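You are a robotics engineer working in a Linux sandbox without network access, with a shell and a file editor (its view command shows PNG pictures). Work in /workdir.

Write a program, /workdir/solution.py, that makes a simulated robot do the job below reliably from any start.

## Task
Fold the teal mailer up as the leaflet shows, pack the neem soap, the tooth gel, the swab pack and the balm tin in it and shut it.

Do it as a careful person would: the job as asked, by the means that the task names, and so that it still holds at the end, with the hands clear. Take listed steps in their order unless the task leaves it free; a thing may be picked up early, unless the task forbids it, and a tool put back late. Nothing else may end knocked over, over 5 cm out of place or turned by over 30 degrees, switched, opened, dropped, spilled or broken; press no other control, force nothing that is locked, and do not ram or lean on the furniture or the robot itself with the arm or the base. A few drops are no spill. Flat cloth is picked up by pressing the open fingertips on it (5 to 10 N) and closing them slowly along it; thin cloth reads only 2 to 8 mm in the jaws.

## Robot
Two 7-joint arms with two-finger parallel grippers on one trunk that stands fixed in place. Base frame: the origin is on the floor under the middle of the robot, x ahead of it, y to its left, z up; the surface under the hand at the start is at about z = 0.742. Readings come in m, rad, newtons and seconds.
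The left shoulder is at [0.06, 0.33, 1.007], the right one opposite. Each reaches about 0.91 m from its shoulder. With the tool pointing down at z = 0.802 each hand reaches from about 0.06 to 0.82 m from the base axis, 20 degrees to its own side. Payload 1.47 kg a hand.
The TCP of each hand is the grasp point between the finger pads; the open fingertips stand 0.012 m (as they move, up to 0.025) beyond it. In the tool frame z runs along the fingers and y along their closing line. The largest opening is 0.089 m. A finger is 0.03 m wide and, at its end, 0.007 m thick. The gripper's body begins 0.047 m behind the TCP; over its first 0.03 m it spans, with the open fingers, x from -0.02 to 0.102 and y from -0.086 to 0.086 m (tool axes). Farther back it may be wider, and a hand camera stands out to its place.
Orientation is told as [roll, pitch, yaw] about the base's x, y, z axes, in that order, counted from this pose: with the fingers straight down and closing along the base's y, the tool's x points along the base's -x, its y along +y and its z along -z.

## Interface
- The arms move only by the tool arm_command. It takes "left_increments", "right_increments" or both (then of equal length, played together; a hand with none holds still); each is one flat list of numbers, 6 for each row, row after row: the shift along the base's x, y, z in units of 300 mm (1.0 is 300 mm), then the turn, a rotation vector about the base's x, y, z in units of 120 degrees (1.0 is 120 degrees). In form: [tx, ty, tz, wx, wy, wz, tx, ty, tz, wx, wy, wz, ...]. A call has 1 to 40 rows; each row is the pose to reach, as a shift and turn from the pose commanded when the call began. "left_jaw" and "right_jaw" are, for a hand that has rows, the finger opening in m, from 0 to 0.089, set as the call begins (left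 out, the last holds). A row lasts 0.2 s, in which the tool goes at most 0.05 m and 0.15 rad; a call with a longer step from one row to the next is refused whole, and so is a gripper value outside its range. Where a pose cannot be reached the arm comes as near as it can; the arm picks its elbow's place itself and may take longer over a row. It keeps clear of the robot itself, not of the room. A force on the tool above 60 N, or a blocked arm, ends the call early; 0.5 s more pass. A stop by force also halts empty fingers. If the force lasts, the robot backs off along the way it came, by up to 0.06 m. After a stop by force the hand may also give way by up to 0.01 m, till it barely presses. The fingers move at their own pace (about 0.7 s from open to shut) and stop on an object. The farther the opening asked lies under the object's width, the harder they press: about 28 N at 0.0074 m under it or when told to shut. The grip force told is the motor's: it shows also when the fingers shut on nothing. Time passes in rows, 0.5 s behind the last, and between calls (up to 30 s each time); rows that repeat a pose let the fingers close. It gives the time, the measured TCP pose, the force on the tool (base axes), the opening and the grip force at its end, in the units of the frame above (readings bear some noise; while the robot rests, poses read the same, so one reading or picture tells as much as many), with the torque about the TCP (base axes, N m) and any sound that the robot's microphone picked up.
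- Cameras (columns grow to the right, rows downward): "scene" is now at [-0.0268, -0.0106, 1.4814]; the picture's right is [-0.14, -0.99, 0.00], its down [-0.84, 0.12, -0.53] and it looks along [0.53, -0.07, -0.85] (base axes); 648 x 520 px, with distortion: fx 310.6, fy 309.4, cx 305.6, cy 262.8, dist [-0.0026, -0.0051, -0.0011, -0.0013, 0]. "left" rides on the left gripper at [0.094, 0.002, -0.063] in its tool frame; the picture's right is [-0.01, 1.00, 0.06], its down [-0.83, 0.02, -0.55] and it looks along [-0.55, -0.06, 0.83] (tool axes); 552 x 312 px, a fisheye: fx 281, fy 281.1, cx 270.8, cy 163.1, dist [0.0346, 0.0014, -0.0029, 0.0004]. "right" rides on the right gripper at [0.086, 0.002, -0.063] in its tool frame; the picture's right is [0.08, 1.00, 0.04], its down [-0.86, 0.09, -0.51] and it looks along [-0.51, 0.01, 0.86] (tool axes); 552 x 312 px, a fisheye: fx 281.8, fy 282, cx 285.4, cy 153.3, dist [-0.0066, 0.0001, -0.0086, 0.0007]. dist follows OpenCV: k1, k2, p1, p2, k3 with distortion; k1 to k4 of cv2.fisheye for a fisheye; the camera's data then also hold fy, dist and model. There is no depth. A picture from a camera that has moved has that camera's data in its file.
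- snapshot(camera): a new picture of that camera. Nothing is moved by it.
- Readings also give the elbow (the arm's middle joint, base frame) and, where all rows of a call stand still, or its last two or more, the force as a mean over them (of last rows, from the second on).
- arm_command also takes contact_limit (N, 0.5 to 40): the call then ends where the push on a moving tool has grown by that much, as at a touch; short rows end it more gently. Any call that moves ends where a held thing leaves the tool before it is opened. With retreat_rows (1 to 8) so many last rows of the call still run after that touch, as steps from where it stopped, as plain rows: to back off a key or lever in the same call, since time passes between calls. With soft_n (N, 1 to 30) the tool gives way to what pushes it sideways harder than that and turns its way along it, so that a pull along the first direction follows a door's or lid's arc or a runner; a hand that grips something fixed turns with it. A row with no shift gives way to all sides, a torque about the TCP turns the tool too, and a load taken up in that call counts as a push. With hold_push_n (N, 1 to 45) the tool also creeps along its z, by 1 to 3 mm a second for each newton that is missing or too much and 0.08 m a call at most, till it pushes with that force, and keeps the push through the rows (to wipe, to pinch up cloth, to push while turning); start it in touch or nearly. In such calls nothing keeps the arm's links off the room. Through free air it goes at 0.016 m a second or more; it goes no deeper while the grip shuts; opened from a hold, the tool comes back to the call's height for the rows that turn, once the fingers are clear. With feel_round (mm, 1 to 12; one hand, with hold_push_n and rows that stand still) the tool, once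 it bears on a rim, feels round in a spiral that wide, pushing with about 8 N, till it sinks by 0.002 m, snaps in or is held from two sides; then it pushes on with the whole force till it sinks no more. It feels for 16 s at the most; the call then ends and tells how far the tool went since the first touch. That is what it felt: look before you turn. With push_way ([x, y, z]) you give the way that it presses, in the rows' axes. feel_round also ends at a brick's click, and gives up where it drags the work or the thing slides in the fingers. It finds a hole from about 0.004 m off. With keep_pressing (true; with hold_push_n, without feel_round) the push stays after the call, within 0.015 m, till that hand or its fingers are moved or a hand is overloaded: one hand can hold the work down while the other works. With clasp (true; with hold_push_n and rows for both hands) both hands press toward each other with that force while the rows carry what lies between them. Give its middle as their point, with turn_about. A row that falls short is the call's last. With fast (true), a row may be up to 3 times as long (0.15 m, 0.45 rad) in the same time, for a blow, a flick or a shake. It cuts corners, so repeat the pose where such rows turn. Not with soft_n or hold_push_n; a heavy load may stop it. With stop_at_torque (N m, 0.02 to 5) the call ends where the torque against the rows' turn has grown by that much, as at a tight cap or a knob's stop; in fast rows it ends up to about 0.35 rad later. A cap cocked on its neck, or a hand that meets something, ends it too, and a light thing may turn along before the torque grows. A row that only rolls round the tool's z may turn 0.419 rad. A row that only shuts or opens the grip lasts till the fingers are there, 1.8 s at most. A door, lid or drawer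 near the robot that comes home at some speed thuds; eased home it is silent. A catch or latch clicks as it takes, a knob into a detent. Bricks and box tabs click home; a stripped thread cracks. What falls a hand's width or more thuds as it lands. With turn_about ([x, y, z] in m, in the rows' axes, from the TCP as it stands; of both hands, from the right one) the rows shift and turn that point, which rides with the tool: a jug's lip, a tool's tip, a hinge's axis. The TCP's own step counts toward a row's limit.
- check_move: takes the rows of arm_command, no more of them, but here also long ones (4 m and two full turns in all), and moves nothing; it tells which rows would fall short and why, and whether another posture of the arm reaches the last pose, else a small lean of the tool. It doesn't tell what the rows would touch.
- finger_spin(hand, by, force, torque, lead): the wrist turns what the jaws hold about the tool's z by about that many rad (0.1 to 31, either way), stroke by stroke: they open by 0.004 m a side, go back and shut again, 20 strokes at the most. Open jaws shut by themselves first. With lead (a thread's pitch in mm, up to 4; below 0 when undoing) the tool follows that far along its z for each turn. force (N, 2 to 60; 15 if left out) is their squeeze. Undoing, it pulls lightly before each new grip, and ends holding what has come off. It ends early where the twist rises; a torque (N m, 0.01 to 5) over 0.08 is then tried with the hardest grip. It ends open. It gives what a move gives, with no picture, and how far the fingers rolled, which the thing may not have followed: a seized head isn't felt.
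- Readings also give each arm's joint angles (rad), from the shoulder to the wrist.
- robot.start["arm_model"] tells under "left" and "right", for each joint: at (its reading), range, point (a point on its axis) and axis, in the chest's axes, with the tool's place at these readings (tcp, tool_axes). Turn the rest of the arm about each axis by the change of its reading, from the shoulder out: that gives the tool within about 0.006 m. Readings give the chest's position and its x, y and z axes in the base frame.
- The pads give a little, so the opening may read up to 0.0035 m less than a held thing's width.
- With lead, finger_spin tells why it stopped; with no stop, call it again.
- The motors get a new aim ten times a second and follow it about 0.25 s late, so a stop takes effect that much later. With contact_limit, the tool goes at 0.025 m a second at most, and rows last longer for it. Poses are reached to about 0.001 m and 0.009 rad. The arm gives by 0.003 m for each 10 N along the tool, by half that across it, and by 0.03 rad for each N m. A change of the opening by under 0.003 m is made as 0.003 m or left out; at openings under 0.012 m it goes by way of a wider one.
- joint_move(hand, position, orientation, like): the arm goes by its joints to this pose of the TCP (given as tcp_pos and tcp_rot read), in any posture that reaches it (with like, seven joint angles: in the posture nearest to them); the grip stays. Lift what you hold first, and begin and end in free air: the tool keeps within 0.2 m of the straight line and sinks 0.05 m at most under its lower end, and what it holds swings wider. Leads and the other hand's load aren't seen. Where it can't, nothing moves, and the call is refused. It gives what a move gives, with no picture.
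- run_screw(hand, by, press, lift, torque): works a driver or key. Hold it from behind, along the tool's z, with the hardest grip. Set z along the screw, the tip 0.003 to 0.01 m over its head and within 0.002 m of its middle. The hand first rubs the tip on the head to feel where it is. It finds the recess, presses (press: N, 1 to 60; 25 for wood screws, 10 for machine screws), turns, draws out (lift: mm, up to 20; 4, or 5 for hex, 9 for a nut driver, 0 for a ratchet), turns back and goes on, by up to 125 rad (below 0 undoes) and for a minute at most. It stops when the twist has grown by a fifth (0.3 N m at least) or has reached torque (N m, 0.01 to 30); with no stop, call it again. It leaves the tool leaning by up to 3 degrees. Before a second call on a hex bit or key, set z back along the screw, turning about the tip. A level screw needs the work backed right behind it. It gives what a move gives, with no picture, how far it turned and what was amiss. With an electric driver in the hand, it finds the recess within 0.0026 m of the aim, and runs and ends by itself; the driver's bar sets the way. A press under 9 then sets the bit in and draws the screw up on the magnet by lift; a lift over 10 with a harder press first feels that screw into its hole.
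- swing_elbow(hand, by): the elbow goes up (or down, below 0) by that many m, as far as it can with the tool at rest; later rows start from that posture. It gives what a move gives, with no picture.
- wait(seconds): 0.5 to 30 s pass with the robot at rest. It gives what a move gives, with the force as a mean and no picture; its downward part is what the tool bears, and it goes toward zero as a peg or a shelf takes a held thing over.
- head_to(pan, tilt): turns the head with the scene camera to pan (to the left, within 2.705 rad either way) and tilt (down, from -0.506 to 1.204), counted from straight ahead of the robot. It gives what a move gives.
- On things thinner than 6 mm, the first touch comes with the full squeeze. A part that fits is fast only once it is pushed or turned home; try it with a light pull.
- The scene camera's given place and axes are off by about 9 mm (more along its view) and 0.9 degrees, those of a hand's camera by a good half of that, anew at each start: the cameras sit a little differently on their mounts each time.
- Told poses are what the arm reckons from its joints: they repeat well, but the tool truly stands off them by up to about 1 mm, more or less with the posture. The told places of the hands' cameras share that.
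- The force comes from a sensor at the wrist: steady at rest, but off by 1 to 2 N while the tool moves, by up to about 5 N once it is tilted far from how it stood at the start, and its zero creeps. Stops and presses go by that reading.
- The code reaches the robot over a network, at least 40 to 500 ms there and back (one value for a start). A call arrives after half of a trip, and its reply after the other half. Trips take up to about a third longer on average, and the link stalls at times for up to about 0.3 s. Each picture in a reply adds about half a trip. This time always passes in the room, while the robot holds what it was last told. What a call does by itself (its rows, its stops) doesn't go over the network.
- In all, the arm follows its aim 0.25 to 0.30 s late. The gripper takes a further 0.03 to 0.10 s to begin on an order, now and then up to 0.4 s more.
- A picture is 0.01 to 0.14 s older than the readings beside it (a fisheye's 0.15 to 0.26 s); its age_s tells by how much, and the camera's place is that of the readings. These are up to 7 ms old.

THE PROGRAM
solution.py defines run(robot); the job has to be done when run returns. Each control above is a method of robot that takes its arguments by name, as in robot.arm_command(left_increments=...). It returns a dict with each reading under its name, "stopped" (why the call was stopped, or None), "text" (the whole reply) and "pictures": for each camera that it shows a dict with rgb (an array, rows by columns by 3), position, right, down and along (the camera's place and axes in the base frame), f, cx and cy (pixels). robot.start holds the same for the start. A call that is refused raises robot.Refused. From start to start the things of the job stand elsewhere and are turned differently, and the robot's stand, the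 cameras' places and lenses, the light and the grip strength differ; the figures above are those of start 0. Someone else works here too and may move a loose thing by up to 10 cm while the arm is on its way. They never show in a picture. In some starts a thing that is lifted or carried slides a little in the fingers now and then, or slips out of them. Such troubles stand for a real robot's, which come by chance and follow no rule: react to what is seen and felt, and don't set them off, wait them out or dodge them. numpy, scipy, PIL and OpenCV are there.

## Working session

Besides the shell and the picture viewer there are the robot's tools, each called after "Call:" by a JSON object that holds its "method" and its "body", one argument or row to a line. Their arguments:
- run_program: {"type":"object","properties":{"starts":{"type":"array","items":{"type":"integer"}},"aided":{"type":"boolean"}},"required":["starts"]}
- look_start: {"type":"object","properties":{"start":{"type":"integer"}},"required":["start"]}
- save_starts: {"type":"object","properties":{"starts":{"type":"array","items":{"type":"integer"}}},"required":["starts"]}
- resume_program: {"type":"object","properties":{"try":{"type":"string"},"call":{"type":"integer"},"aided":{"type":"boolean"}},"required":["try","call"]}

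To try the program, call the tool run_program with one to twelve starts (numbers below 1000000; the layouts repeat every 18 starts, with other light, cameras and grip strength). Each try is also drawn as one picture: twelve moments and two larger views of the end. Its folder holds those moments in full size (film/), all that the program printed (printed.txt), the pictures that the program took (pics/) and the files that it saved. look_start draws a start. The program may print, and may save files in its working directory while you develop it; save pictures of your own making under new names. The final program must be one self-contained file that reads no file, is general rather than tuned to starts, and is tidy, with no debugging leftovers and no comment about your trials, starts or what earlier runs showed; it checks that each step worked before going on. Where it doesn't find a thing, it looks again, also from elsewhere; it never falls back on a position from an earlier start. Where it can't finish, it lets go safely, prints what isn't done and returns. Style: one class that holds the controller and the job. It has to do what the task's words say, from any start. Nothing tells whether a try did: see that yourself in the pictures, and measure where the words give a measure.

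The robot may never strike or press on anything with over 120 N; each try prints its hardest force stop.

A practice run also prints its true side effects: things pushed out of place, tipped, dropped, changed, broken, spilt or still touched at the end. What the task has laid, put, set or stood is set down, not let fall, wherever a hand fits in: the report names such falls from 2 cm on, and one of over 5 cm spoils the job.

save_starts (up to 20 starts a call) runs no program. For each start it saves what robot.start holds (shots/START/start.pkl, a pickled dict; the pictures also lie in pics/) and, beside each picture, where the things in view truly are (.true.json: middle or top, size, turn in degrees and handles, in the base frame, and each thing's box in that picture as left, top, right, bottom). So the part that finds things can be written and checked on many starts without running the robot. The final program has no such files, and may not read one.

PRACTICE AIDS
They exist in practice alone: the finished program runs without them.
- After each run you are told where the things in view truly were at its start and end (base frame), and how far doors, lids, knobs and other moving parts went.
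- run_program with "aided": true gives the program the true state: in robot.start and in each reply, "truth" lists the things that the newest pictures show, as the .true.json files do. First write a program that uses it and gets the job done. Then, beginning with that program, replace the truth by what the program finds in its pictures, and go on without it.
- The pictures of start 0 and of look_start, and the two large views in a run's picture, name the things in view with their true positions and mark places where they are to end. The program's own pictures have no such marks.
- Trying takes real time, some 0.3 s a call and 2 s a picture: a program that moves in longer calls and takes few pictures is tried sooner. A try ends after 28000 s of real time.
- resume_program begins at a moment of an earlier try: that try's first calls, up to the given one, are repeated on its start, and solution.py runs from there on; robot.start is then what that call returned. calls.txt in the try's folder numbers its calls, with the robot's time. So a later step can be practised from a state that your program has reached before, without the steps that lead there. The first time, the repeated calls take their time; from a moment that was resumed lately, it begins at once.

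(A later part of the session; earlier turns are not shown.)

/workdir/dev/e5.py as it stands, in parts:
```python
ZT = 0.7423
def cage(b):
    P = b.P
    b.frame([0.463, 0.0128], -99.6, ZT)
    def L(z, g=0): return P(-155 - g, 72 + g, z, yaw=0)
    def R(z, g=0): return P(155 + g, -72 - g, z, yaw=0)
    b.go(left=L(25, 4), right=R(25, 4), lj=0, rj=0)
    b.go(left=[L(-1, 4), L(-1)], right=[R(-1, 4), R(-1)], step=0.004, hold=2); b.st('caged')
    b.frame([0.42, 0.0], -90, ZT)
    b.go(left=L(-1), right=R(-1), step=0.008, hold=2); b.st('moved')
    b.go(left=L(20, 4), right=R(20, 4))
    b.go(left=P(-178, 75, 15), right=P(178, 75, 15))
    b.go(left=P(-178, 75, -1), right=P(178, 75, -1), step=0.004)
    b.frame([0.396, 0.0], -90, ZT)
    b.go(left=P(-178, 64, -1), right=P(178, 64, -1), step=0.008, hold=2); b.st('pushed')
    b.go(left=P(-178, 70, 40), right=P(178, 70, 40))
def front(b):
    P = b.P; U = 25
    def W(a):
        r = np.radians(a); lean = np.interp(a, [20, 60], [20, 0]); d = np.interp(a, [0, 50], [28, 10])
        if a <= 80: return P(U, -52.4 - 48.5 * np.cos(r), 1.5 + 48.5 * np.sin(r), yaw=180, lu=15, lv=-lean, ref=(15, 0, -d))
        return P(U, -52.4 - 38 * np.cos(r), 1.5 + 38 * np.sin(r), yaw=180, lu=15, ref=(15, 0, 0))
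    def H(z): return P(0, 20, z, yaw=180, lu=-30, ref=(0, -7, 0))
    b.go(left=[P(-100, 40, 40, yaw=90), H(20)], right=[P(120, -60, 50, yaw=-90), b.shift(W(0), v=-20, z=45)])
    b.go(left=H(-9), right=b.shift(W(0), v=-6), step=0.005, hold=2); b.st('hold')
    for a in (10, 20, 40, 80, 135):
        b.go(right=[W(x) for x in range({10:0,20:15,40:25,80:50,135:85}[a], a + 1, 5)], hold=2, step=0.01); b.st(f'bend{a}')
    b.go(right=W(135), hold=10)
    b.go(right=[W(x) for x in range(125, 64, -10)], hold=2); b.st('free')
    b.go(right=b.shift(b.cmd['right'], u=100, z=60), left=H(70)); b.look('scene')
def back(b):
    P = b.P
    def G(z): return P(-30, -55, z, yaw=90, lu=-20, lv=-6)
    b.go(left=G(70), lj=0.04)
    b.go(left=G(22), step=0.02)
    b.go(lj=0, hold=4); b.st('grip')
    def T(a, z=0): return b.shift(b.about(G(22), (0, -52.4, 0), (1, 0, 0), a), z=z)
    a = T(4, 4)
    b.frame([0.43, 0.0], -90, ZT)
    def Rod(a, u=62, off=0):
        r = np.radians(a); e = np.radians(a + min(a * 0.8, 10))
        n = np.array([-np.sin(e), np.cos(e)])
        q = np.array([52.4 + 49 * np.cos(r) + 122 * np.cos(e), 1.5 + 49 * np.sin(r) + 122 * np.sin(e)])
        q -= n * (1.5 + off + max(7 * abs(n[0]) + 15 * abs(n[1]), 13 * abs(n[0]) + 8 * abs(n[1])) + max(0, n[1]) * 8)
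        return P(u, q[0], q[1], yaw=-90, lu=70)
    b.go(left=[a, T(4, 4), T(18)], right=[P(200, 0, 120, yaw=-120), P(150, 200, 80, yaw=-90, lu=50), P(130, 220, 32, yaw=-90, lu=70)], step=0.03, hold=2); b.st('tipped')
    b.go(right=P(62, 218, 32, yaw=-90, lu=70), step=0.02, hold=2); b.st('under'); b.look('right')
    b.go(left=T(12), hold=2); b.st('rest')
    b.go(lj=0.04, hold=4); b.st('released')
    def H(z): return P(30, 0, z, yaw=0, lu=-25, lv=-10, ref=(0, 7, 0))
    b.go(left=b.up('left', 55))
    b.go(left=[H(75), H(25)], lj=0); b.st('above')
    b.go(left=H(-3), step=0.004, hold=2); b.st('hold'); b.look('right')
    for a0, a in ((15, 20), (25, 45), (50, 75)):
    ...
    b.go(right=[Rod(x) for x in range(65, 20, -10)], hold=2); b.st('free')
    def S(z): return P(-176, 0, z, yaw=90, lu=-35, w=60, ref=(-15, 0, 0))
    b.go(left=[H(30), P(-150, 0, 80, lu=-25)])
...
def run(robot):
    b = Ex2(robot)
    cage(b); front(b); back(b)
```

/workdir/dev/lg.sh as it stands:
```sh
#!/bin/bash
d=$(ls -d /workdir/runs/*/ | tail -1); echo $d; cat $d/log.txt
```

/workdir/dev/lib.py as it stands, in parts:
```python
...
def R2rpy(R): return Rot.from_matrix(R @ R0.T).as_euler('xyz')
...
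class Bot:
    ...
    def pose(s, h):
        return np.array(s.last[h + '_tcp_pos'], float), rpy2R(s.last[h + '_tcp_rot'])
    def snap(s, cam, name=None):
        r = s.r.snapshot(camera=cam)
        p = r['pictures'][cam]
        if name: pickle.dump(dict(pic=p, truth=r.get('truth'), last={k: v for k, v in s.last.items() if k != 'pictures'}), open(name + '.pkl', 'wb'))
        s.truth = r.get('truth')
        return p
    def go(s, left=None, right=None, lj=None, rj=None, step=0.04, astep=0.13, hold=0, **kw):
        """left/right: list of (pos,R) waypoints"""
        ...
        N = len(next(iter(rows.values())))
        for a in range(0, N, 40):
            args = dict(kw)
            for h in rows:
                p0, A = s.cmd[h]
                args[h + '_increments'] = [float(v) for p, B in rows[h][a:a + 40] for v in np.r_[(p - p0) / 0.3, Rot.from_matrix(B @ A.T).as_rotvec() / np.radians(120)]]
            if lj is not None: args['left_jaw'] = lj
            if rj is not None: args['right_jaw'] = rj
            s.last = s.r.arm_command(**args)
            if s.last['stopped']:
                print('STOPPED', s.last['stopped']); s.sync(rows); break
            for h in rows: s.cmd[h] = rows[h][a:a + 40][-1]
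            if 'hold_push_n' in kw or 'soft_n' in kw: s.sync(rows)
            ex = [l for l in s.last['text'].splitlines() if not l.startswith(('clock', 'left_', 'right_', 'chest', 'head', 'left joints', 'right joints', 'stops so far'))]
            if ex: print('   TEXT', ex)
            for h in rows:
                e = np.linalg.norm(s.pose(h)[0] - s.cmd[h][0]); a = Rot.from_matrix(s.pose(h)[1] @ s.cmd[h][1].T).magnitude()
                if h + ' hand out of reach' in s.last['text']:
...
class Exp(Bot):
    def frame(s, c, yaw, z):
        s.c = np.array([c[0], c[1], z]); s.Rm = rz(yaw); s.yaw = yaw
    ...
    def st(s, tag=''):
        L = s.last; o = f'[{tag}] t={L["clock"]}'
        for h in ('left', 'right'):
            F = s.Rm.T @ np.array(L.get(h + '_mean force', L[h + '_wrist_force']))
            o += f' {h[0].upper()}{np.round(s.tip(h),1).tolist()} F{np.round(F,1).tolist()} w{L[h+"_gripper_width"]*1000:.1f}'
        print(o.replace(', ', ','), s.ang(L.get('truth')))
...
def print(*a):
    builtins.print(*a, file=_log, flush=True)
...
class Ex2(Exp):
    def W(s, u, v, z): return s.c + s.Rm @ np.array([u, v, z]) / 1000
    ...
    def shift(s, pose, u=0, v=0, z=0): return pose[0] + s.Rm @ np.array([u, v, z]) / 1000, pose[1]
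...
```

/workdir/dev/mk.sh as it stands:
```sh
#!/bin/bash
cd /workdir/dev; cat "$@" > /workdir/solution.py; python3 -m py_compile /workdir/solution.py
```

```bash
cd /workdir; dev/lg.sh | cut -c1-220
```

```text
/workdir/runs/016_start0/
[caged] t=5.4 L[-155.2,72.7,1.2] F[-0.8,0.6,3.2] w0.0 R[154.5,-72.2,0.1] F[0.9,-0.4,3.1] w0.0 M[0, 0, 2] y-0 t0 
[moved] t=8.4 L[-155.1,73.0,1.1] F[-0.4,1.3,4.2] w0.0 R[154.6,-72.0,0.0] F[-0.3,-0.1,3.4] w0.0 M[1, 15, 2] y3 t0 
[pushed] t=15.1 L[-177.6,65.2,1.0] F[-0.5,1.5,3.7] w0.0 R[177.5,67.3,3.0] F[0.2,1.7,6.4] w0.0 M[4, 23, 2] y7 t0 
[hold] t=25.9 L[7.2,22.2,5.0] F[-2.8,-4.4,18.7] w0.0 R[17.4,-112.3,-29.2] F[0.1,-0.3,0.3] w0.0 M[4, 23, 2] y8 t0 
[bend10] t=27.7 L[7.4,22.3,5.0] F[-2.8,-4.3,18.6] w0.0 R[18.3,-106.4,-16.9] F[0.4,-0.2,0.2] w0.0 M[4, 23, 2] y8 t0 
[bend20] t=29.4 L[7.4,22.3,5.0] F[-2.7,-4.1,18.5] w0.0 R[18.9,-105.3,-5.8] F[0.2,-0.3,0.2] w0.0 M[4, 23, 2] y8 t0 
[bend40] t=32.5 L[7.6,22.7,5.0] F[-2.3,-3.8,18.2] w0.0 R[21.1,-102.1,17.5] F[0.2,-0.5,0.3] w0.0 M[4, 23, 2] y8 t0 
[bend80] t=35.4 L[7.6,22.7,5.0] F[-2.6,-3.5,18.6] w0.0 R[22.8,-75.9,39.2] F[-0.1,-0.3,0.4] w0.0 M[4, 23, 2] y8 t0 
[bend135] t=38.8 L[7.7,22.8,5.0] F[-2.4,-3.3,18.5] w0.0 R[25.3,-41.3,28.2] F[0.0,-0.1,0.2] w0.0 M[4, 23, 2] y8 t0 
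[free] t=44.5 L[7.8,22.9,4.8] F[-2.3,-3.0,18.4] w0.0 R[22.4,-87.8,36.4] F[-0.0,-0.1,0.1] w0.0 M[4, 23, 2] y8 t0 
   look scene M[4, 23, 2] y8 t0 
[grip] t=53.7 L[-30.7,-55.1,22.0] F[-0.2,-0.1,0.3] w0.0 R[122.5,-88.3,96.2] F[0.1,-0.2,0.3] w0.0 M[4, 23, 2] y8 t0 
   TEXT ['right hand out of reach, approached as far as the arm can: row 18 (row 18: joint 1, 6 at its end (1 is at the shoulder); short by 0.007 m and 0.035 rad)']
   SHORT right 47.8 0.271 [-3.075, -1.504, 2.396, 0.475, -1.454, -1.611, 1.192]
[tipped] t=58.1 L[-30.0,-57.7,24.2] F[0.0,0.1,0.1] w0.0 R[145.7,203.1,69.1] F[0.4,-0.5,0.7] w0.0 M[4, -11, 2] y8 t0 
   TEXT ['right hand out of reach, approached as far as the arm can: row 1 (row 1: joint 1 at its end (1 is at the shoulder); short by 0.008 m and 0.017 rad)']
   SHORT right 81.2 0.236 [-3.07, -1.522, 2.412, 0.473, -1.428, -1.6, 1.178]
[under] t=59.2 L[-30.1,-58.1,23.7] F[-0.0,-0.2,0.1] w0.0 R[134.7,203.5,65.2] F[0.3,-0.6,1.3] w0.0 M[4, -11, 2] y8 t0 
   look right M[4, -11, 2] y8 t0 
[rest] t=61.1 L[-30.2,-55.9,24.9] F[0.3,-0.3,-0.2] w0.0 R[135.7,203.6,65.2] F[0.1,-0.6,1.0] w0.0 M[4, -11, 2] y8 t0 
[released] t=63.3 L[-30.2,-55.9,25.3] F[0.0,-0.2,-0.1] w40.0 R[135.7,203.6,65.2] F[0.1,-0.5,0.9] w0.0 M[4, -11, 2] y8 t0 
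[above] t=68.2 L[32.9,6.8,31.2] F[-0.2,-0.2,-0.1] w0.0 R[135.7,203.7,65.2] F[0.1,-0.3,1.1] w0.0 M[4, -11, 2] y8 t0 
[hold] t=70.8 L[33.5,7.9,6.8] F[-0.9,-1.1,5.2] w0.0 R[135.7,203.5,65.3] F[0.1,-0.5,1.0] w0.0 M[4, -11, 2] y8 t0 
   look right M[4, -11, 2] y8 t0 
   TEXT ['right hand out of reach, approached as far as the arm can: row 1 (row 1: joint 1 at its end (1 is at the shoulder); short by 0.032 m and 0.105 rad)']
   SHORT right 65.5 0.22 [-3.06, -1.527, 2.419, 0.485, -1.414, -1.592, 1.171]
[bend20] t=72.2 L[33.6,8.0,6.8] F[-0.9,-1.0,5.4] w0.0 R[127.9,204.1,62.7] F[-0.2,-0.6,0.9] w0.0 M[4, -11, 2] y8 t0 
   TEXT ['right hand out of reach, approached as far as the arm can: row 1 (row 1: joint 1 at its end (1 is at the shoulder); short by 0.011 m and 0.035 rad)']
   SHORT right 75.0 0.147 [-3.058, -1.557, 2.461, 0.45, -1.374, -1.578, 1.176]
[bend45] t=73.3 L[33.7,8.0,6.8] F[-0.8,-1.0,5.1] w0.0 R[106.6,204.0,66.6] F[0.2,-0.7,1.2] w0.0 M[4, -11, 2] y8 t0 
[bend75] t=76.2 L[34.0,8.3,6.9] F[-0.3,-0.5,5.0] w0.0 R[61.6,92.1,169.8] F[-0.2,-1.0,1.4] w0.0 M[4, -11, 2] y8 t0 
   look scene M[4, -11, 2] y8 t0 
   TEXT ['right hand out of reach, approached as far as the arm can: row 5 (row 5: joint 1 at its end (1 is at the shoulder); short by 0.022 m and 0.0 rad)']
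   SHORT right 22.0 0.001 [-3.021, -1.541, 2.62, 0.499, -1.375, -1.56, 1.148]
[free] t=78.5 L[33.9,8.3,6.9] F[-0.0,-0.2,4.5] w0.0 R[61.8,199.1,91.0] F[-0.1,-0.9,1.5] w0.0 M[4, -11, 2] y8 t0 
[hold2] t=88.0 L[-162.8,8.6,12.6] F[1.6,2.1,9.9] w61.2 R[61.4,199.0,91.4] F[-0.1,-0.9,1.3] w0.0 M[4, -11, 2] y8 t0 
[bend60] t=90.4 L[-162.8,8.8,12.5] F[1.6,2.6,9.3] w61.2 R[62.3,136.7,152.2] F[0.1,-1.2,1.4] w0.0 M[4, -11, 2] y8 t0 
[bend100] t=93.3 L[-162.8,8.7,12.5] F[1.6,2.7,9.3] w61.2 R[61.7,17.5,170.5] F[0.0,-0.8,1.4] w0.0 M[4, -11, 2] y8 t0 
[bend135] t=95.9 L[-162.8,8.7,12.5] F[1.6,2.8,9.3] w61.2 R[61.7,-71.4,121.3] F[-0.1,-1.1,1.1] w0.0 M[4, -11, 2] y8 t0 
   look scene M[4, -11, 2] y8 t0 
[free] t=99.0 L[-162.9,8.6,12.5] F[1.5,2.6,9.5] w61.2 R[61.6,121.9,159.2] F[-0.0,-0.3,1.1] w0.0 M[4, -11, 2] y8 t0 
   look scene M[4, -11, 2] y8 t0 
```

```bash
cd /workdir; head -c 1500 runs/016_start0/calls.txt; ls runs/016_start0/film
```

```text
1 2.3 s arm_command
2 5.4 s arm_command
3 8.4 s arm_command
4 9.5 s arm_command
5 11.2 s arm_command
6 12.9 s arm_command
7 15.1 s arm_command
8 16.4 s arm_command
9 22.6 s arm_command
10 25.9 s arm_command
11 27.7 s arm_command
12 29.4 s arm_command
13 32.5 s arm_command
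14 35.4 s arm_command
15 38.8 s arm_command
16 41.8 s arm_command
17 44.5 s arm_command
18 45.9 s arm_command
19 46.2 s snapshot
20 49.8 s arm_command
21 51.4 s arm_command
22 53.7 s arm_command
23 58.1 s arm_command
24 59.2 s arm_command
25 59.5 s snapshot
26 61.1 s arm_command
27 63.3 s arm_command
28 64.6 s arm_command
29 68.2 s arm_command
30 70.8 s arm_command
31 71.1 s snapshot
32 72.2 s arm_command
33 73.3 s arm_command
34 76.2 s arm_command
35 76.5 s snapshot
36 78.5 s arm_command
37 81.5 s arm_command
38 85.3 s arm_command
39 88.0 s arm_command
40 90.4 s arm_command
41 93.3 s arm_command
42 95.9 s arm_command
43 96.2 s snapshot
44 99.0 s arm_command
45 100.4 s arm_command
46 100.7 s snapshot
00_0s.png
01_11s.png
02_23s.png
03_28s.png
04_42s.png
05_51s.png
06_63s.png
07_76s.png
08_85s.png
09_90s.png
10_96s.png
11_101s.png
```

View /workdir/runs/016_start0/film.png

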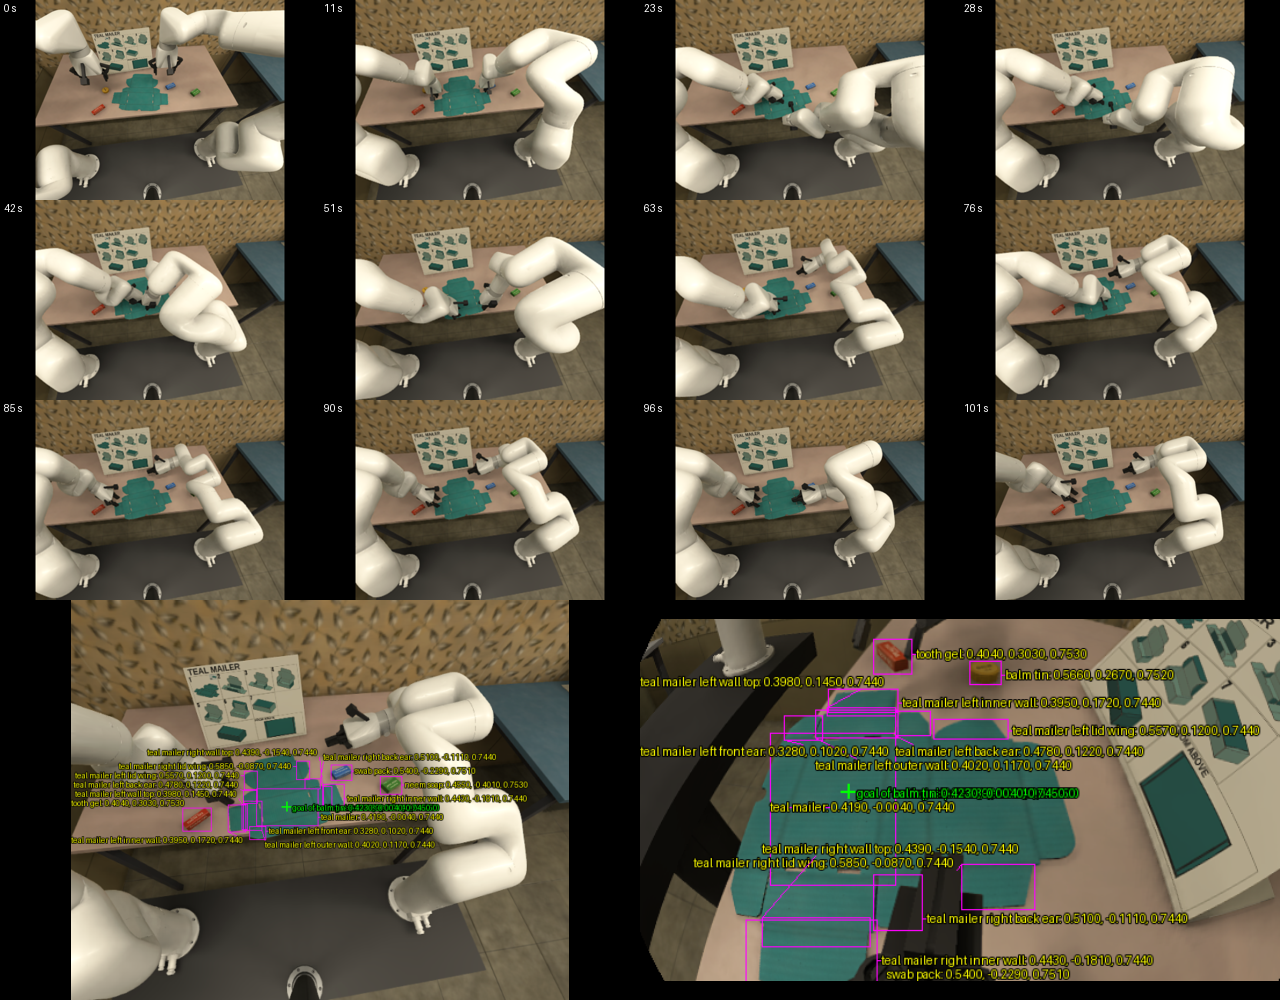

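```bash
cd /workdir/dev && cat > kin.py <<'E'
class Kin:
    def __init__(s, m, chest=(0, 0, 1.007)):
        s.q0 = np.array(m['at']); s.lim = np.array(m['range']); s.p = np.array(m['point']) + chest
        a = np.array(m['axis']); s.a = a / np.linalg.norm(a, axis=1, keepdims=True)
        s.t = np.array(m['tcp']) + chest; s.R = Rot.from_matrix(np.array(m['tool_axes']).T).as_matrix()
    def fk(s, q):
        R, t = np.eye(3), np.zeros(3); P, A = [], []
        for p, a, d in zip(s.p, s.a, q - s.q0):
            P.append(R @ p + t); A.append(R @ a)
            T = cv2.Rodrigues(a * d)[0]
            t = R @ (p - T @ p) + t; R = R @ T
        e = R @ s.t + t; P, A = np.array(P), np.array(A)
        return e, R @ s.R, np.vstack([np.cross(A, e - P).T, A.T]), P
    def ik(s, pose, q, bias=None, gain=0.0, n=30):
        q = np.array(q, float)
        for i in range(n):
            e, R, J, P = s.fk(q)
            err = np.r_[pose[0] - e, Rot.from_matrix(pose[1] @ R.T).as_rotvec()]
            if bias is None and np.linalg.norm(err) < 1e-5: break
            Ji = J.T @ np.linalg.inv(J @ J.T + 1e-4 * np.eye(6))
            dq = Ji @ err
            if bias is not None and i < n - 4: dq += (np.eye(7) - Ji @ J) @ (gain * bias(q))
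            dq *= min(1, 0.3 / (np.abs(dq).max() + 1e-9))
            q = np.clip(q + dq, s.lim[:, 0], s.lim[:, 1])
        return q, np.linalg.norm(err[:3]) * 1000, np.degrees(np.linalg.norm(err[3:]))
E
python3 - <<'E'
import re
s=open('/workdir/dev/lib.py').read()
s=s.replace("""            s.last = s.r.arm_command(**args)
""","""            q0 = {h: s.last[h + '_joint angles'] for h in rows}
            s.last = s.r.arm_command(**args); s.n += 1
            for h in rows: s.hist.append((s.n, h, q0[h], rows[h][a:a + 40], s.last[h + '_joint angles']))
            pickle.dump(s.hist, open('hist.pkl', 'wb'))
""").replace("s.n = 0\n","s.n = 0; s.hist = []\n").replace("        r = s.r.snapshot(camera=cam)\n","        r = s.r.snapshot(camera=cam); s.n += 1\n").replace("""o = f'[{tag}] t={L["clock"]}'""","""o = f'[{s.n} {tag}]'""")
open('/workdir/dev/lib.py','w').write(s)
s=open('/workdir/dev/e5.py').read()
s=s.replace("P(-178, 75, 15), right=P(178, 75, 15)","P(-178, 100, 15), right=P(178, 100, 15)").replace("P(-178, 75, -1), right=P(178, 75, -1)","P(-178, 100, -1), right=P(178, 100, -1)")
s=s.replace("lu=-30, ref=(0, -7, 0))","lu=-30, ref=(0, -7, 0))").replace("cage(b); front(b); back(b)","cage(b); front(b)")
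open('/workdir/dev/e5.py','w').write(s)
E
./mk.sh lib.py e5.py
```

```text
(no output)
```

Call:
{"method": "run_program", "body": {
  "starts": [0],
  "aided": true
}}

```text
start 0: the program ran to its end; ended at 48 s after 19 calls; force stops 0; side effects: none; picture: runs/017_start0/film.png
truly, at the start (base frame, m): teal mailer middle [0.463, 0.013, 0.744], turned -100.0 degrees; neem soap middle [0.455, -0.401, 0.753], turned 117.0 degrees; teal mailer inside top [0.467, 0.012, 0.745], turned -100.0 degrees; tooth gel middle [0.404, 0.303, 0.753], turned -53.0 degrees; swab pack middle [0.54, -0.229, 0.751], turned -70.0 degrees; balm tin middle [0.566, 0.267, 0.752], turned 33.0 degrees; teal mailer right wall top middle [0.438, -0.136, 0.744], turned to 0.0 degrees (shut 90.0, open 0.0); teal mailer right inner wall middle [0.434, -0.163, 0.744], turned to 0.0 degrees (shut 90.0, open 0.0); teal mailer right outer wall middle [0.443, -0.109, 0.744], turned to 0.0 degrees (shut 90.0, open 0.0); teal mailer right back ear middle [0.518, -0.116, 0.744], turned to 0.0 degrees (shut 90.0, open 0.0); teal mailer right front ear middle [0.369, -0.091, 0.744], turned to -0.0 degrees (shut 90.0, open 0.0); teal mailer left front ear middle [0.408, 0.141, 0.744], turned to -0.0 degrees (shut 90.0, open 0.0); teal mailer left inner wall middle [0.493, 0.188, 0.744], turned to 0.0 degrees (shut 90.0, open 0.0); teal mailer left wall top middle [0.488, 0.161, 0.744], turned to 0.0 degrees (shut 90.0, open 0.0); teal mailer left outer wall middle [0.483, 0.134, 0.744], turned to 0.0 degrees (shut 90.0, open 0.0); teal mailer right lid wing middle [0.597, -0.116, 0.744], turned to 0.0 degrees (shut 90.0, open 0.0)
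truly, at the end (base frame, m): teal mailer middle [0.403, 0.002, 0.744], turned -88.0 degrees; neem soap middle [0.455, -0.401, 0.753], turned 117.0 degrees; teal mailer inside top [0.407, 0.002, 0.745], turned -88.0 degrees; tooth gel middle [0.404, 0.303, 0.753], turned -53.0 degrees; swab pack middle [0.54, -0.229, 0.751], turned -70.0 degrees; balm tin middle [0.566, 0.267, 0.752], turned 33.0 degrees; teal mailer back wall middle [0.481, 0.005, 0.744], turned to 0.0 degrees (shut 90.0, open 0.0); teal mailer right front ear middle [0.332, -0.118, 0.744], turned to 0.0 degrees (shut 90.0, open 0.0); teal mailer front wall middle [0.327, -0.001, 0.744], turned to 0.3 degrees (shut 90.0, open 0.0); teal mailer left outer wall middle [0.399, 0.125, 0.744], turned to 0.1 degrees (shut 90.0, open 0.0); teal mailer right outer wall middle [0.408, -0.121, 0.744], turned to 0.0 degrees (shut 90.0, open 0.0); teal mailer right wall top middle [0.409, -0.149, 0.744], turned to -0.0 degrees (shut 90.0, open 0.0); teal mailer left back ear middle [0.475, 0.122, 0.744], turned to 0.1 degrees (shut 90.0, open 0.0); teal mailer right inner wall middle [0.41, -0.176, 0.744], turned to 0.0 degrees (shut 90.0, open 0.0); teal mailer right back ear middle [0.483, -0.113, 0.744], turned to 0.0 degrees (shut 90.0, open 0.0); teal mailer lid middle [0.556, 0.007, 0.744], turned to -0.0 degrees (shut 90.0, open 0.0)
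truly, parts that move: teal mailer right wall top turns from 90 (shut) to 0 (open) degrees: 0 at the start, 0 to 0 on the way, -0 at the end; teal mailer right inner wall turns from 90 (shut) to 0 (open) degrees: 0 at the start, 0 to 0 on the way, 0 at the end; teal mailer right outer wall turns from 90 (shut) to 0 (open) degrees: 0 at the start, 0 to 0 on the way, 0 at the end; teal mailer right back ear turns from 90 (shut) to 0 (open) degrees: 0 at the start, 0 to 0 on the way, 0 at the end; teal mailer right front ear turns from 90 (shut) to 0 (open) degrees: -0 at the start, -0 to -0 on the way, 0 at the end; teal mailer left front ear turns from 90 (shut) to 0 (open) degrees: -0 at the start, -0 to -0 on the way, 0 at the end; teal mailer left inner wall turns from 90 (shut) to 0 (open) degrees: 0 at the start, 0 to 0 on the way, 0 at the end; teal mailer left wall top turns from 90 (shut) to 0 (open) degrees: 0 at the start, 0 to 0 on the way, -0 at the end
```

```bash
cd /workdir; dev/lg.sh | cut -c1-220; cat > dev/hist.py <<'E'
import sys,glob; sys.path.insert(0,'/workdir/dev')
from lib import *
from builtins import print
exec(open('/workdir/dev/kin.py').read())
np.set_printoptions(precision=2)
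st=pickle.load(open('/workdir/shots/0/start.pkl','rb')); K={h:Kin(st['arm_model'][h]) for h in('left','right')}
d=sorted(glob.glob('/workdir/runs/*/'))[-1]
for n,h,q0,rows,q1 in pickle.load(open(d+'hist.pkl','rb')):
    if h not in sys.argv[1:]: continue
    q=q0
    for r in rows: q,e,a=K[h].ik(r,q)
    print(n,h[0],len(rows),np.array(q1),'minnorm diff',(np.array(q1)-q)[[0,2,4]])
E
cd tmp; python ../dev/hist.py right
```

```text
/workdir/runs/017_start0/
[2 caged] L[-155.6,73.6,1.2] F[-0.9,0.5,3.3] w0.0 R[154.6,-72.3,0.1] F[0.8,-0.6,3.2] w0.0 M[0, 0, 2] y-0 t0 
[3 moved] L[-155.1,73.1,1.1] F[-0.4,1.4,4.3] w0.0 R[154.5,-72.0,0.0] F[-0.5,0.5,3.0] w0.0 M[1, 16, 2] y3 t0 
[7 pushed] L[-177.9,65.5,1.0] F[-0.2,1.3,3.7] w0.0 R[177.9,64.2,0.2] F[-0.1,0.8,2.6] w0.0 M[-3, 1, 2] y0 t0 
[10 hold] L[7.2,21.8,4.9] F[-3.8,-4.5,19.1] w0.0 R[17.2,-112.0,-28.8] F[0.3,-0.4,0.1] w0.0 M[-3, -1, 2] y0 t0 
[11 bend10] L[7.4,22.1,4.9] F[-3.7,-4.4,19.3] w0.0 R[18.1,-108.3,-18.3] F[0.0,-3.6,-2.3] w0.0 M[-3, -1, 2] y0 t0 FW=8
[12 bend20] L[8.3,23.3,5.1] F[-1.9,-1.9,17.6] w0.0 R[20.0,-108.1,-7.4] F[0.6,-5.3,-0.4] w0.0 M[-2, 1, 2] y1 t0 FW=12
[13 bend40] L[8.7,23.0,5.0] F[-1.2,-2.5,17.7] w0.0 R[21.2,-102.3,17.6] F[0.1,-0.3,0.3] w0.0 M[-2, 7, 2] y2 t0 
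[14 bend80] L[8.7,23.0,5.0] F[-1.2,-2.3,17.7] w0.0 R[22.0,-76.1,39.7] F[0.1,-0.2,0.4] w0.0 M[-2, 7, 2] y2 t0 
[15 bend135] L[8.8,23.1,5.0] F[-1.1,-2.2,17.6] w0.0 R[24.7,-40.6,28.4] F[-0.1,-0.0,0.2] w0.0 M[-2, 7, 2] y2 t0 
[17 free] L[8.8,23.0,5.0] F[-1.0,-2.0,17.5] w0.0 R[22.4,-88.2,36.1] F[-0.0,-0.0,0.1] w0.0 M[-2, 7, 2] y2 t0 
   look scene M[-2, 7, 2] y2 t0 
1 r 8 [ 1.16 -0.01 -0.57  2.64 -0.01  0.51 -2.38] minnorm diff [-0.03  0.03 -0.  ]
2 r 11 [ 1.15  0.11 -0.54  2.62  0.13  0.43 -2.48] minnorm diff [-0.    0.01 -0.01]
3 r 11 [ 1.11  0.02 -0.56  2.73  0.03  0.39 -2.62] minnorm diff [-0.01  0.01 -0.  ]
4 r 1 [ 1.09 -0.09 -0.56  2.75 -0.1   0.47 -2.53] minnorm diff [-0.02  0.02  0.01]
5 r 5 [ 0.81  0.39 -0.49  2.17  0.31  0.64 -3.05] minnorm diff [-0.03  0.03 -0.02]
6 r 4 [ 0.68  0.41 -0.36  2.18  0.25  0.59 -3.  ] minnorm diff [-0.09  0.09 -0.07]
7 r 10 [ 0.74  0.26 -0.36  2.4   0.19  0.5  -2.92] minnorm diff [-0.02  0.02 -0.01]
8 r 2 [ 0.75  0.16 -0.39  2.38  0.11  0.62 -2.86] minnorm diff [-0.01  0.01 -0.  ]
9 r 26 [-0.62 -0.2   1.78  2.92  0.14 -0.21  1.06] minnorm diff [-0.01  0.03  0.07]
10 r 12 [-1.32 -0.39  2.36  2.86 -0.18 -0.41  1.31] minnorm diff [ 0.01 -0.01 -0.  ]
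11 r 5 [-1.28 -0.33  2.3   2.87 -0.17 -0.36  1.26] minnorm diff [ 0.01 -0.    0.  ]
12 r 4 [-1.19 -0.28  2.21  2.88 -0.13 -0.31  1.21] minnorm diff [ 0.  0. -0.]
13 r 6 [-1.15 -0.72  1.74  2.52 -1.63 -0.77  2.57] minnorm diff [ 0.9  -1.32 -2.02]
14 r 10 [-1.44 -0.79  1.83  2.26 -1.83 -1.04  2.71] minnorm diff [-0. -0.  0.]
15 r 13 [-1.59 -0.86  1.9   2.15 -1.8  -1.08  2.67] minnorm diff [-0. -0.  0.]
16 r 11 [-1.59 -0.86  1.9   2.15 -1.8  -1.08  2.67] minnorm diff [-0.  0. -0.]
17 r 9 [-1.4  -0.77  1.82  2.3  -1.82 -1.01  2.7 ] minnorm diff [-0.01  0.01 -0.01]
18 r 3 [-1.31 -0.63  1.45  2.47 -2.06 -1.07  2.56] minnorm diff [ 0.   -0.01  0.01]
```

```bash
cd /workdir/dev
cat >> lib.py <<'E'
    def place(s, h, pose):
        if not hasattr(s, 'K'): s.K = {k: Kin(ARM[k]) for k in ('left', 'right')}
        sg = 1 if h == 'left' else -1
        w = pose[0] - 0.25 * pose[1][:, 2] - [0.06, 0.33 * sg, 0]; az = -sg * np.arctan2(w[1], w[0])
        best = None
        for j7 in (-2, 0, 2):
            q, e, a = s.K[h].ik(pose, [az, 0, 0, 2.1, 0, 1.0, j7], bias=lambda q: -np.eye(7)[2] * q[2], gain=0.8)
            if best is None or e + a < best[0] - 0.5: best = e + a, q
        s.last = s.r.joint_move(hand=h, position=pose[0].tolist(), orientation=R2rpy(pose[1]).tolist(), like=best[1].tolist()); s.n += 1
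        s.cmd[h] = pose
        print('   place', h, np.round(best[1], 2), np.round(s.last[h + '_joint angles'], 2), s.last['stopped'], np.round((s.pose(h)[0] - pose[0]) * 1000, 1))
E
python3 - <<'E'
import pickle
st=pickle.load(open('/workdir/shots/0/start.pkl','rb'))
open('/workdir/dev/arm.py','w').write('ARM = '+repr(st['arm_model'])+'\n')
s=open('/workdir/dev/lib.py').read()
s=s.replace("""            pickle.dump(s.hist, open('hist.pkl', 'wb'))
""","""            pickle.dump(s.hist, open('hist.pkl', 'wb'))
            for h in rows:
                q = s.last[h + '_joint angles']
                if q[3] > 2.8 or q[3] < 0.6 or max(abs(q[i]) for i in (0, 2, 4, 6)) > 2.9 or q[5] < -1.4: print('   NEAR', h, np.round(q, 2))
""")
open('/workdir/dev/lib.py','w').write(s)
s=open('/workdir/dev/e5.py').read()
s=s.replace("b.frame([0.42, 0.0], -90, ZT)","b.frame([0.42, 0.04], -90, ZT)").replace("b.frame([0.396, 0.0], -90, ZT)","b.frame([0.396, 0.04], -90, ZT)")
s=s.replace("72 + g, z, yaw=0)","72 + g, z, yaw=180)").replace("-72 - g, z, yaw=0)","-72 - g, z, yaw=180)")
s=s.replace("    b.go(left=L(25, 4), right","    b.place('left', L(120)); b.place('right', R(120))\n    b.go(left=L(25, 4), right")
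import re
s=re.sub(r"P\((-?178), (\d+), (-?\d+)\)",r"P(\1, \2, \3, yaw=180)",s)
s=s.replace("yaw=180, lu=15,","yaw=180, lu=8,")
s=s.replace("def H(z): return P(0, 20, z, yaw=180, lu=-30, ref=(0, -7, 0))","def H(z): return P(0, 25 + min(z - 3, 0) * 0.4, z, yaw=180, lu=-30, lv=12, ref=(15, -7, 0))")
s=s.replace("left=[P(-100, 40, 40, yaw=90), H(20)], right=[P(120, -60, 50, yaw=-90), b.shift(W(0), v=-20, z=45)]","left=H(20), right=b.shift(W(0), v=-10, z=50)").replace("H(-9)","H(-14)")
a=s.index("    for a in (10, 20, 40, 80, 135):"); e=s.index("    b.go(right=W(135), hold=10)")
s=s[:a]+"""    for a0, a in ((0, 40), (45, 80), (85, 135)):
        b.go(right=[W(x) for x in range(a0, a + 1, 5)], hold=2, step=0.01); b.st(f'bend{a}')
"""+s[e:]
s=s.replace("cage(b); front(b)\n","cage(b); front(b); back(b)\n")
s=s.replace("lu=-25, lv=-10, ref=(0, 7, 0))","lu=-25, lv=-10, ref=(15, 7, 0))").replace("w=60, ref=(-15, 0, 0))","w=60, ref=(-15, 0, 0))")
s=s.replace("    b.go(left=G(70), lj=0.04)\n","    b.place('right', P(200, 180, 130, yaw=-90, lu=50))\n    b.go(left=G(70), lj=0.04)\n")
s=s.replace("right=[P(200, 0, 120, yaw=-120), P(150, 200, 80, yaw=-90, lu=50), P(130, 220, 32, yaw=-90, lu=70)]","right=[b.cmd['right'], P(150, 200, 80, yaw=-90, lu=60), P(130, 220, 32, yaw=-90, lu=70)]")
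open('/workdir/dev/e5.py','w').write(s)
E
./mk.sh lib.py kin.py arm.py e5.py
```

```text
(no output)
```

Call:
{"method": "run_program", "body": {
  "starts": [0],
  "aided": true
}}

```text
start 0: the program ran to its end; ended at 107 s after 47 calls; force stops 0; side effects: none; picture: runs/018_start0/film.png
truly, at the start (base frame, m): teal mailer middle [0.463, 0.013, 0.744], turned -100.0 degrees; neem soap middle [0.455, -0.401, 0.753], turned 117.0 degrees; teal mailer inside top [0.467, 0.012, 0.745], turned -100.0 degrees; tooth gel middle [0.404, 0.303, 0.753], turned -53.0 degrees; swab pack middle [0.54, -0.229, 0.751], turned -70.0 degrees; balm tin middle [0.566, 0.267, 0.752], turned 33.0 degrees; teal mailer right wall top middle [0.438, -0.136, 0.744], turned to 0.0 degrees (shut 90.0, open 0.0); teal mailer right inner wall middle [0.434, -0.163, 0.744], turned to 0.0 degrees (shut 90.0, open 0.0); teal mailer right outer wall middle [0.443, -0.109, 0.744], turned to 0.0 degrees (shut 90.0, open 0.0); teal mailer right back ear middle [0.518, -0.116, 0.744], turned to 0.0 degrees (shut 90.0, open 0.0); teal mailer right front ear middle [0.369, -0.091, 0.744], turned to -0.0 degrees (shut 90.0, open 0.0); teal mailer left front ear middle [0.408, 0.141, 0.744], turned to -0.0 degrees (shut 90.0, open 0.0); teal mailer left inner wall middle [0.493, 0.188, 0.744], turned to 0.0 degrees (shut 90.0, open 0.0); teal mailer left wall top middle [0.488, 0.161, 0.744], turned to 0.0 degrees (shut 90.0, open 0.0); teal mailer left outer wall middle [0.483, 0.134, 0.744], turned to 0.0 degrees (shut 90.0, open 0.0); teal mailer right lid wing middle [0.597, -0.116, 0.744], turned to 0.0 degrees (shut 90.0, open 0.0)
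truly, at the end (base frame, m): teal mailer middle [0.429, -0.003, 0.744], turned -89.0 degrees; neem soap middle [0.455, -0.401, 0.753], turned 117.0 degrees; teal mailer inside top [0.433, -0.003, 0.745], turned -89.0 degrees; tooth gel middle [0.404, 0.303, 0.753], turned -53.0 degrees; swab pack middle [0.54, -0.229, 0.751], turned -70.0 degrees; balm tin middle [0.566, 0.267, 0.752], turned 33.0 degrees; teal mailer left inner wall middle [0.426, 0.175, 0.744], turned to 0.1 degrees (shut 90.0, open 0.0); teal mailer left wall top middle [0.426, 0.148, 0.744], turned to -0.1 degrees (shut 90.0, open 0.0); teal mailer left outer wall middle [0.427, 0.12, 0.744], turned to -0.0 degrees (shut 90.0, open 0.0); teal mailer left front ear middle [0.367, 0.113, 0.766], turned to -1.2 degrees (shut 90.0, open 0.0); teal mailer left back ear middle [0.503, 0.116, 0.744], turned to 0.3 degrees (shut 90.0, open 0.0); teal mailer right back ear middle [0.508, -0.119, 0.744], turned to 0.2 degrees (shut 90.0, open 0.0); teal mailer right lid wing middle [0.585, -0.104, 0.744], turned to 0.3 degrees (shut 90.0, open 0.0); teal mailer left lid wing middle [0.581, 0.105, 0.744], turned to 0.1 degrees (shut 90.0, open 0.0); teal mailer front wall middle [0.369, -0.004, 0.767], turned to 72.0 degrees (shut 90.0, open 0.0); teal mailer right inner wall middle [0.433, -0.181, 0.744], turned to 0.0 degrees (shut 90.0, open 0.0)
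truly, parts that move: teal mailer right wall top turns from 90 (shut) to 0 (open) degrees: 0 at the start, 0 to 0 on the way, -0 at the end; teal mailer right inner wall turns from 90 (shut) to 0 (open) degrees: 0 at the start, 0 to 0 on the way, 0 at the end; teal mailer right outer wall turns from 90 (shut) to 0 (open) degrees: 0 at the start, 0 to 1 on the way, 0.1 at the end; teal mailer right back ear turns from 90 (shut) to 0 (open) degrees: 0 at the start, 0 to 0.2 on the way, 0.2 at the end; teal mailer right front ear turns from 90 (shut) to 0 (open) degrees: -0 at the start, -2.5 to 1.3 on the way, -1.2 at the end; teal mailer left front ear turns from 90 (shut) to 0 (open) degrees: -0 at the start, -2.5 to -0 on the way, -1.2 at the end; teal mailer left inner wall turns from 90 (shut) to 0 (open) degrees: 0 at the start, 0 to 0.1 on the way, 0.1 at the end; teal mailer left wall top turns from 90 (shut) to 0 (open) degrees: 0 at the start, -0.1 to 0 on the way, -0.1 at the end
```

```bash
cd /workdir; dev/lg.sh | cut -c1-220
```

```text
/workdir/runs/018_start0/
   place left [ 0.34  0.28 -0.    1.92 -0.    0.94  0.17] [ 0.34  0.28 -0.    1.92 -0.    0.94  0.17] None [-0.1  0.3  0.2]
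   place right [ 0.58 -0.23  0.    2.53 -0.    0.84  0.75] [ 0.6  -0.23 -0.02  2.54 -0.    0.84  0.75] None [-0.3 -0.1  0. ]
[4 caged] L[-156.0,73.3,1.0] F[-0.9,0.4,3.6] w0.0 R[155.5,-72.4,0.0] F[0.9,-0.6,3.2] w0.0 M[0, 0, 2] y-0 t0 
[5 moved] L[-154.7,72.8,0.9] F[0.8,0.7,4.0] w0.0 R[154.9,-72.0,0.0] F[0.8,0.6,2.9] w0.0 M[5, 8, 2] y0 t0 
[9 pushed] L[-177.9,65.1,0.9] F[-0.5,1.2,4.0] w0.0 R[178.1,63.3,0.0] F[0.3,0.9,3.4] w0.0 M[4, 0, 2] y0 t0 
[12 hold] L[7.5,8.6,7.0] F[-2.6,-5.0,30.0] w0.0 R[20.5,-111.8,-29.5] F[0.3,-0.4,1.2] w0.0 M[5, -3, 2] y-1 t0 FW=-2 Low=1 Rfe=1 Row=1
[13 bend40] L[7.6,8.8,6.9] F[-2.3,-4.5,29.4] w0.0 R[23.2,-105.0,14.6] F[0.0,-4.6,-2.1] w0.0 M[5, -3, 2] y-1 t0 FW=41 Low=1 Rfe=1 Row=1
[14 bend80] L[7.6,8.8,6.9] F[-2.2,-4.3,29.2] w0.0 R[24.7,-78.9,38.4] F[1.1,-4.1,-0.4] w0.0 M[5, -3, 2] y-1 t0 FW=81 Low=1 Rfe=1 Row=1
[15 bend135] L[7.7,8.9,6.9] F[-2.0,-4.0,28.9] w0.0 R[24.7,-44.2,29.2] F[-0.4,-6.0,3.1] w0.0 M[5, -3, 2] y-1 t0 FW=135 Lfe=-2 Rfe=-2
[17 free] L[7.8,9.0,6.9] F[-2.0,-4.0,29.1] w0.0 R[23.6,-88.4,35.9] F[-0.1,-0.3,0.2] w0.0 M[5, -3, 2] y-1 t0 FW=77 Lfe=-1 Rfe=-1
   look scene M[5, -3, 2] y-1 t0 FW=77 Lfe=-1 Rfe=-1
   place right [-0.02  0.37  0.    1.97  1.02  1.12 -2.21] [-0.03  0.37  0.01  1.97  1.02  1.12 -2.21] None [0.4 0.1 0.1]
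[23 grip] L[-29.8,-54.8,22.0] F[-0.2,-0.0,0.2] w2.9 R[199.7,180.1,130.2] F[-0.2,-0.7,0.8] w0.0 M[3, 0, 2] y1 t0 FW=84 Lfe=-1 Rfe=-1
[24 tipped] L[-29.3,-61.4,19.9] F[-0.2,0.2,1.4] w2.9 R[130.0,220.1,32.1] F[-0.1,-0.7,1.2] w0.0 M[4, -1, 2] y1 t0 FW=66 Lfe=-1 Rfe=-1
[25 under] L[-29.8,-61.7,20.0] F[0.0,0.2,0.7] w2.9 R[61.6,217.9,32.1] F[-0.2,-0.8,1.2] w0.0 M[3, -1, 2] y1 t0 FW=66 Lfe=-1
   look right M[3, -1, 2] y1 t0 FW=66 Lfe=-1
[27 rest] L[-29.7,-59.4,20.8] F[0.0,-0.1,-0.2] w2.9 R[62.0,217.9,32.0] F[0.0,-0.7,1.2] w0.0 M[3, -1, 2] y1 t0 FW=72 Lfe=-1
[28 released] L[-29.9,-59.7,21.3] F[-0.1,-0.0,-0.2] w40.0 R[62.0,217.9,32.0] F[0.0,-0.8,1.2] w0.0 M[3, -1, 2] y1 t0 FW=72 Lfe=-1
[30 above] L[36.1,14.6,29.8] F[-0.0,-0.1,0.1] w0.0 R[62.0,217.9,32.1] F[0.1,-0.8,1.3] w0.0 M[3, -1, 2] y1 t0 FW=72 Rfe=-1
[31 hold] L[36.7,15.5,6.9] F[-1.4,-1.8,9.0] w0.0 R[62.0,217.8,32.1] F[-0.0,-0.8,1.3] w0.0 M[3, -1, 2] y1 t0 FW=72 Rfe=-1
   look right M[3, -1, 2] y1 t0 FW=72 Rfe=-1
[33 bend20] L[36.7,15.5,6.9] F[-1.3,-1.8,9.5] w0.0 R[62.2,216.3,57.8] F[-0.1,-0.8,1.2] w0.0 M[3, -1, 2] y1 t0 FW=72 Rfe=-1
[34 bend45] L[36.8,15.6,6.9] F[-1.2,-1.7,9.4] w0.0 R[62.3,174.2,123.8] F[0.0,-1.0,1.2] w0.0 M[3, -1, 2] y1 t0 FW=72 Rfe=-1
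[35 bend75] L[36.8,15.6,6.9] F[-1.2,-1.6,9.4] w0.0 R[61.9,91.1,169.1] F[-0.1,-1.2,1.3] w0.0 M[3, -1, 2] y1 t0 FW=72 Rfe=-1
   look scene M[3, -1, 2] y1 t0 FW=72 Rfe=-1
[37 free] L[36.8,15.6,6.9] F[-1.1,-1.7,9.4] w0.0 R[62.0,210.0,72.3] F[-0.2,-0.4,1.0] w0.0 M[3, -1, 2] y1 t0 FW=72 Rfe=-1
[40 hold2] L[-163.8,1.6,11.3] F[-1.3,-4.2,24.7] w62.5 R[62.3,210.2,72.4] F[0.0,-0.9,1.2] w0.0 M[3, -1, 2] y1 t0 Lfe=-1
[41 bend60] L[-163.8,1.7,11.3] F[-1.1,-3.6,24.6] w62.5 R[61.8,135.9,152.4] F[-0.2,-1.3,1.4] w0.0 M[3, -1, 2] y1 t0 Lfe=-1
[42 bend100] L[-163.8,1.7,11.3] F[-1.0,-3.6,24.6] w62.5 R[62.7,17.3,170.1] F[0.0,-1.0,1.3] w0.0 M[3, -1, 2] y1 t0 FW=72 Lfe=-1 Rfe=-1
[43 bend135] L[-163.8,1.8,11.3] F[-1.0,-3.5,24.8] w62.5 R[62.0,-72.8,121.1] F[0.0,-0.9,1.1] w0.0 M[3, -1, 2] y1 t0 FW=72 Lfe=-1 Rfe=-1
   look scene M[3, -1, 2] y1 t0 FW=72 Lfe=-1 Rfe=-1
[45 free] L[-163.8,1.8,11.3] F[-0.9,-3.6,24.9] w62.5 R[62.4,121.8,158.9] F[0.1,-0.1,1.0] w0.0 M[3, -1, 2] y1 t0 FW=72 Lfe=-1
STOPPED stopped in row 3 (left hand): the held thing left the tool; the commanded pose is now the measured one
   look scene M[3, -1, 2] y1 t0 FW=72 Lfe=-1
```

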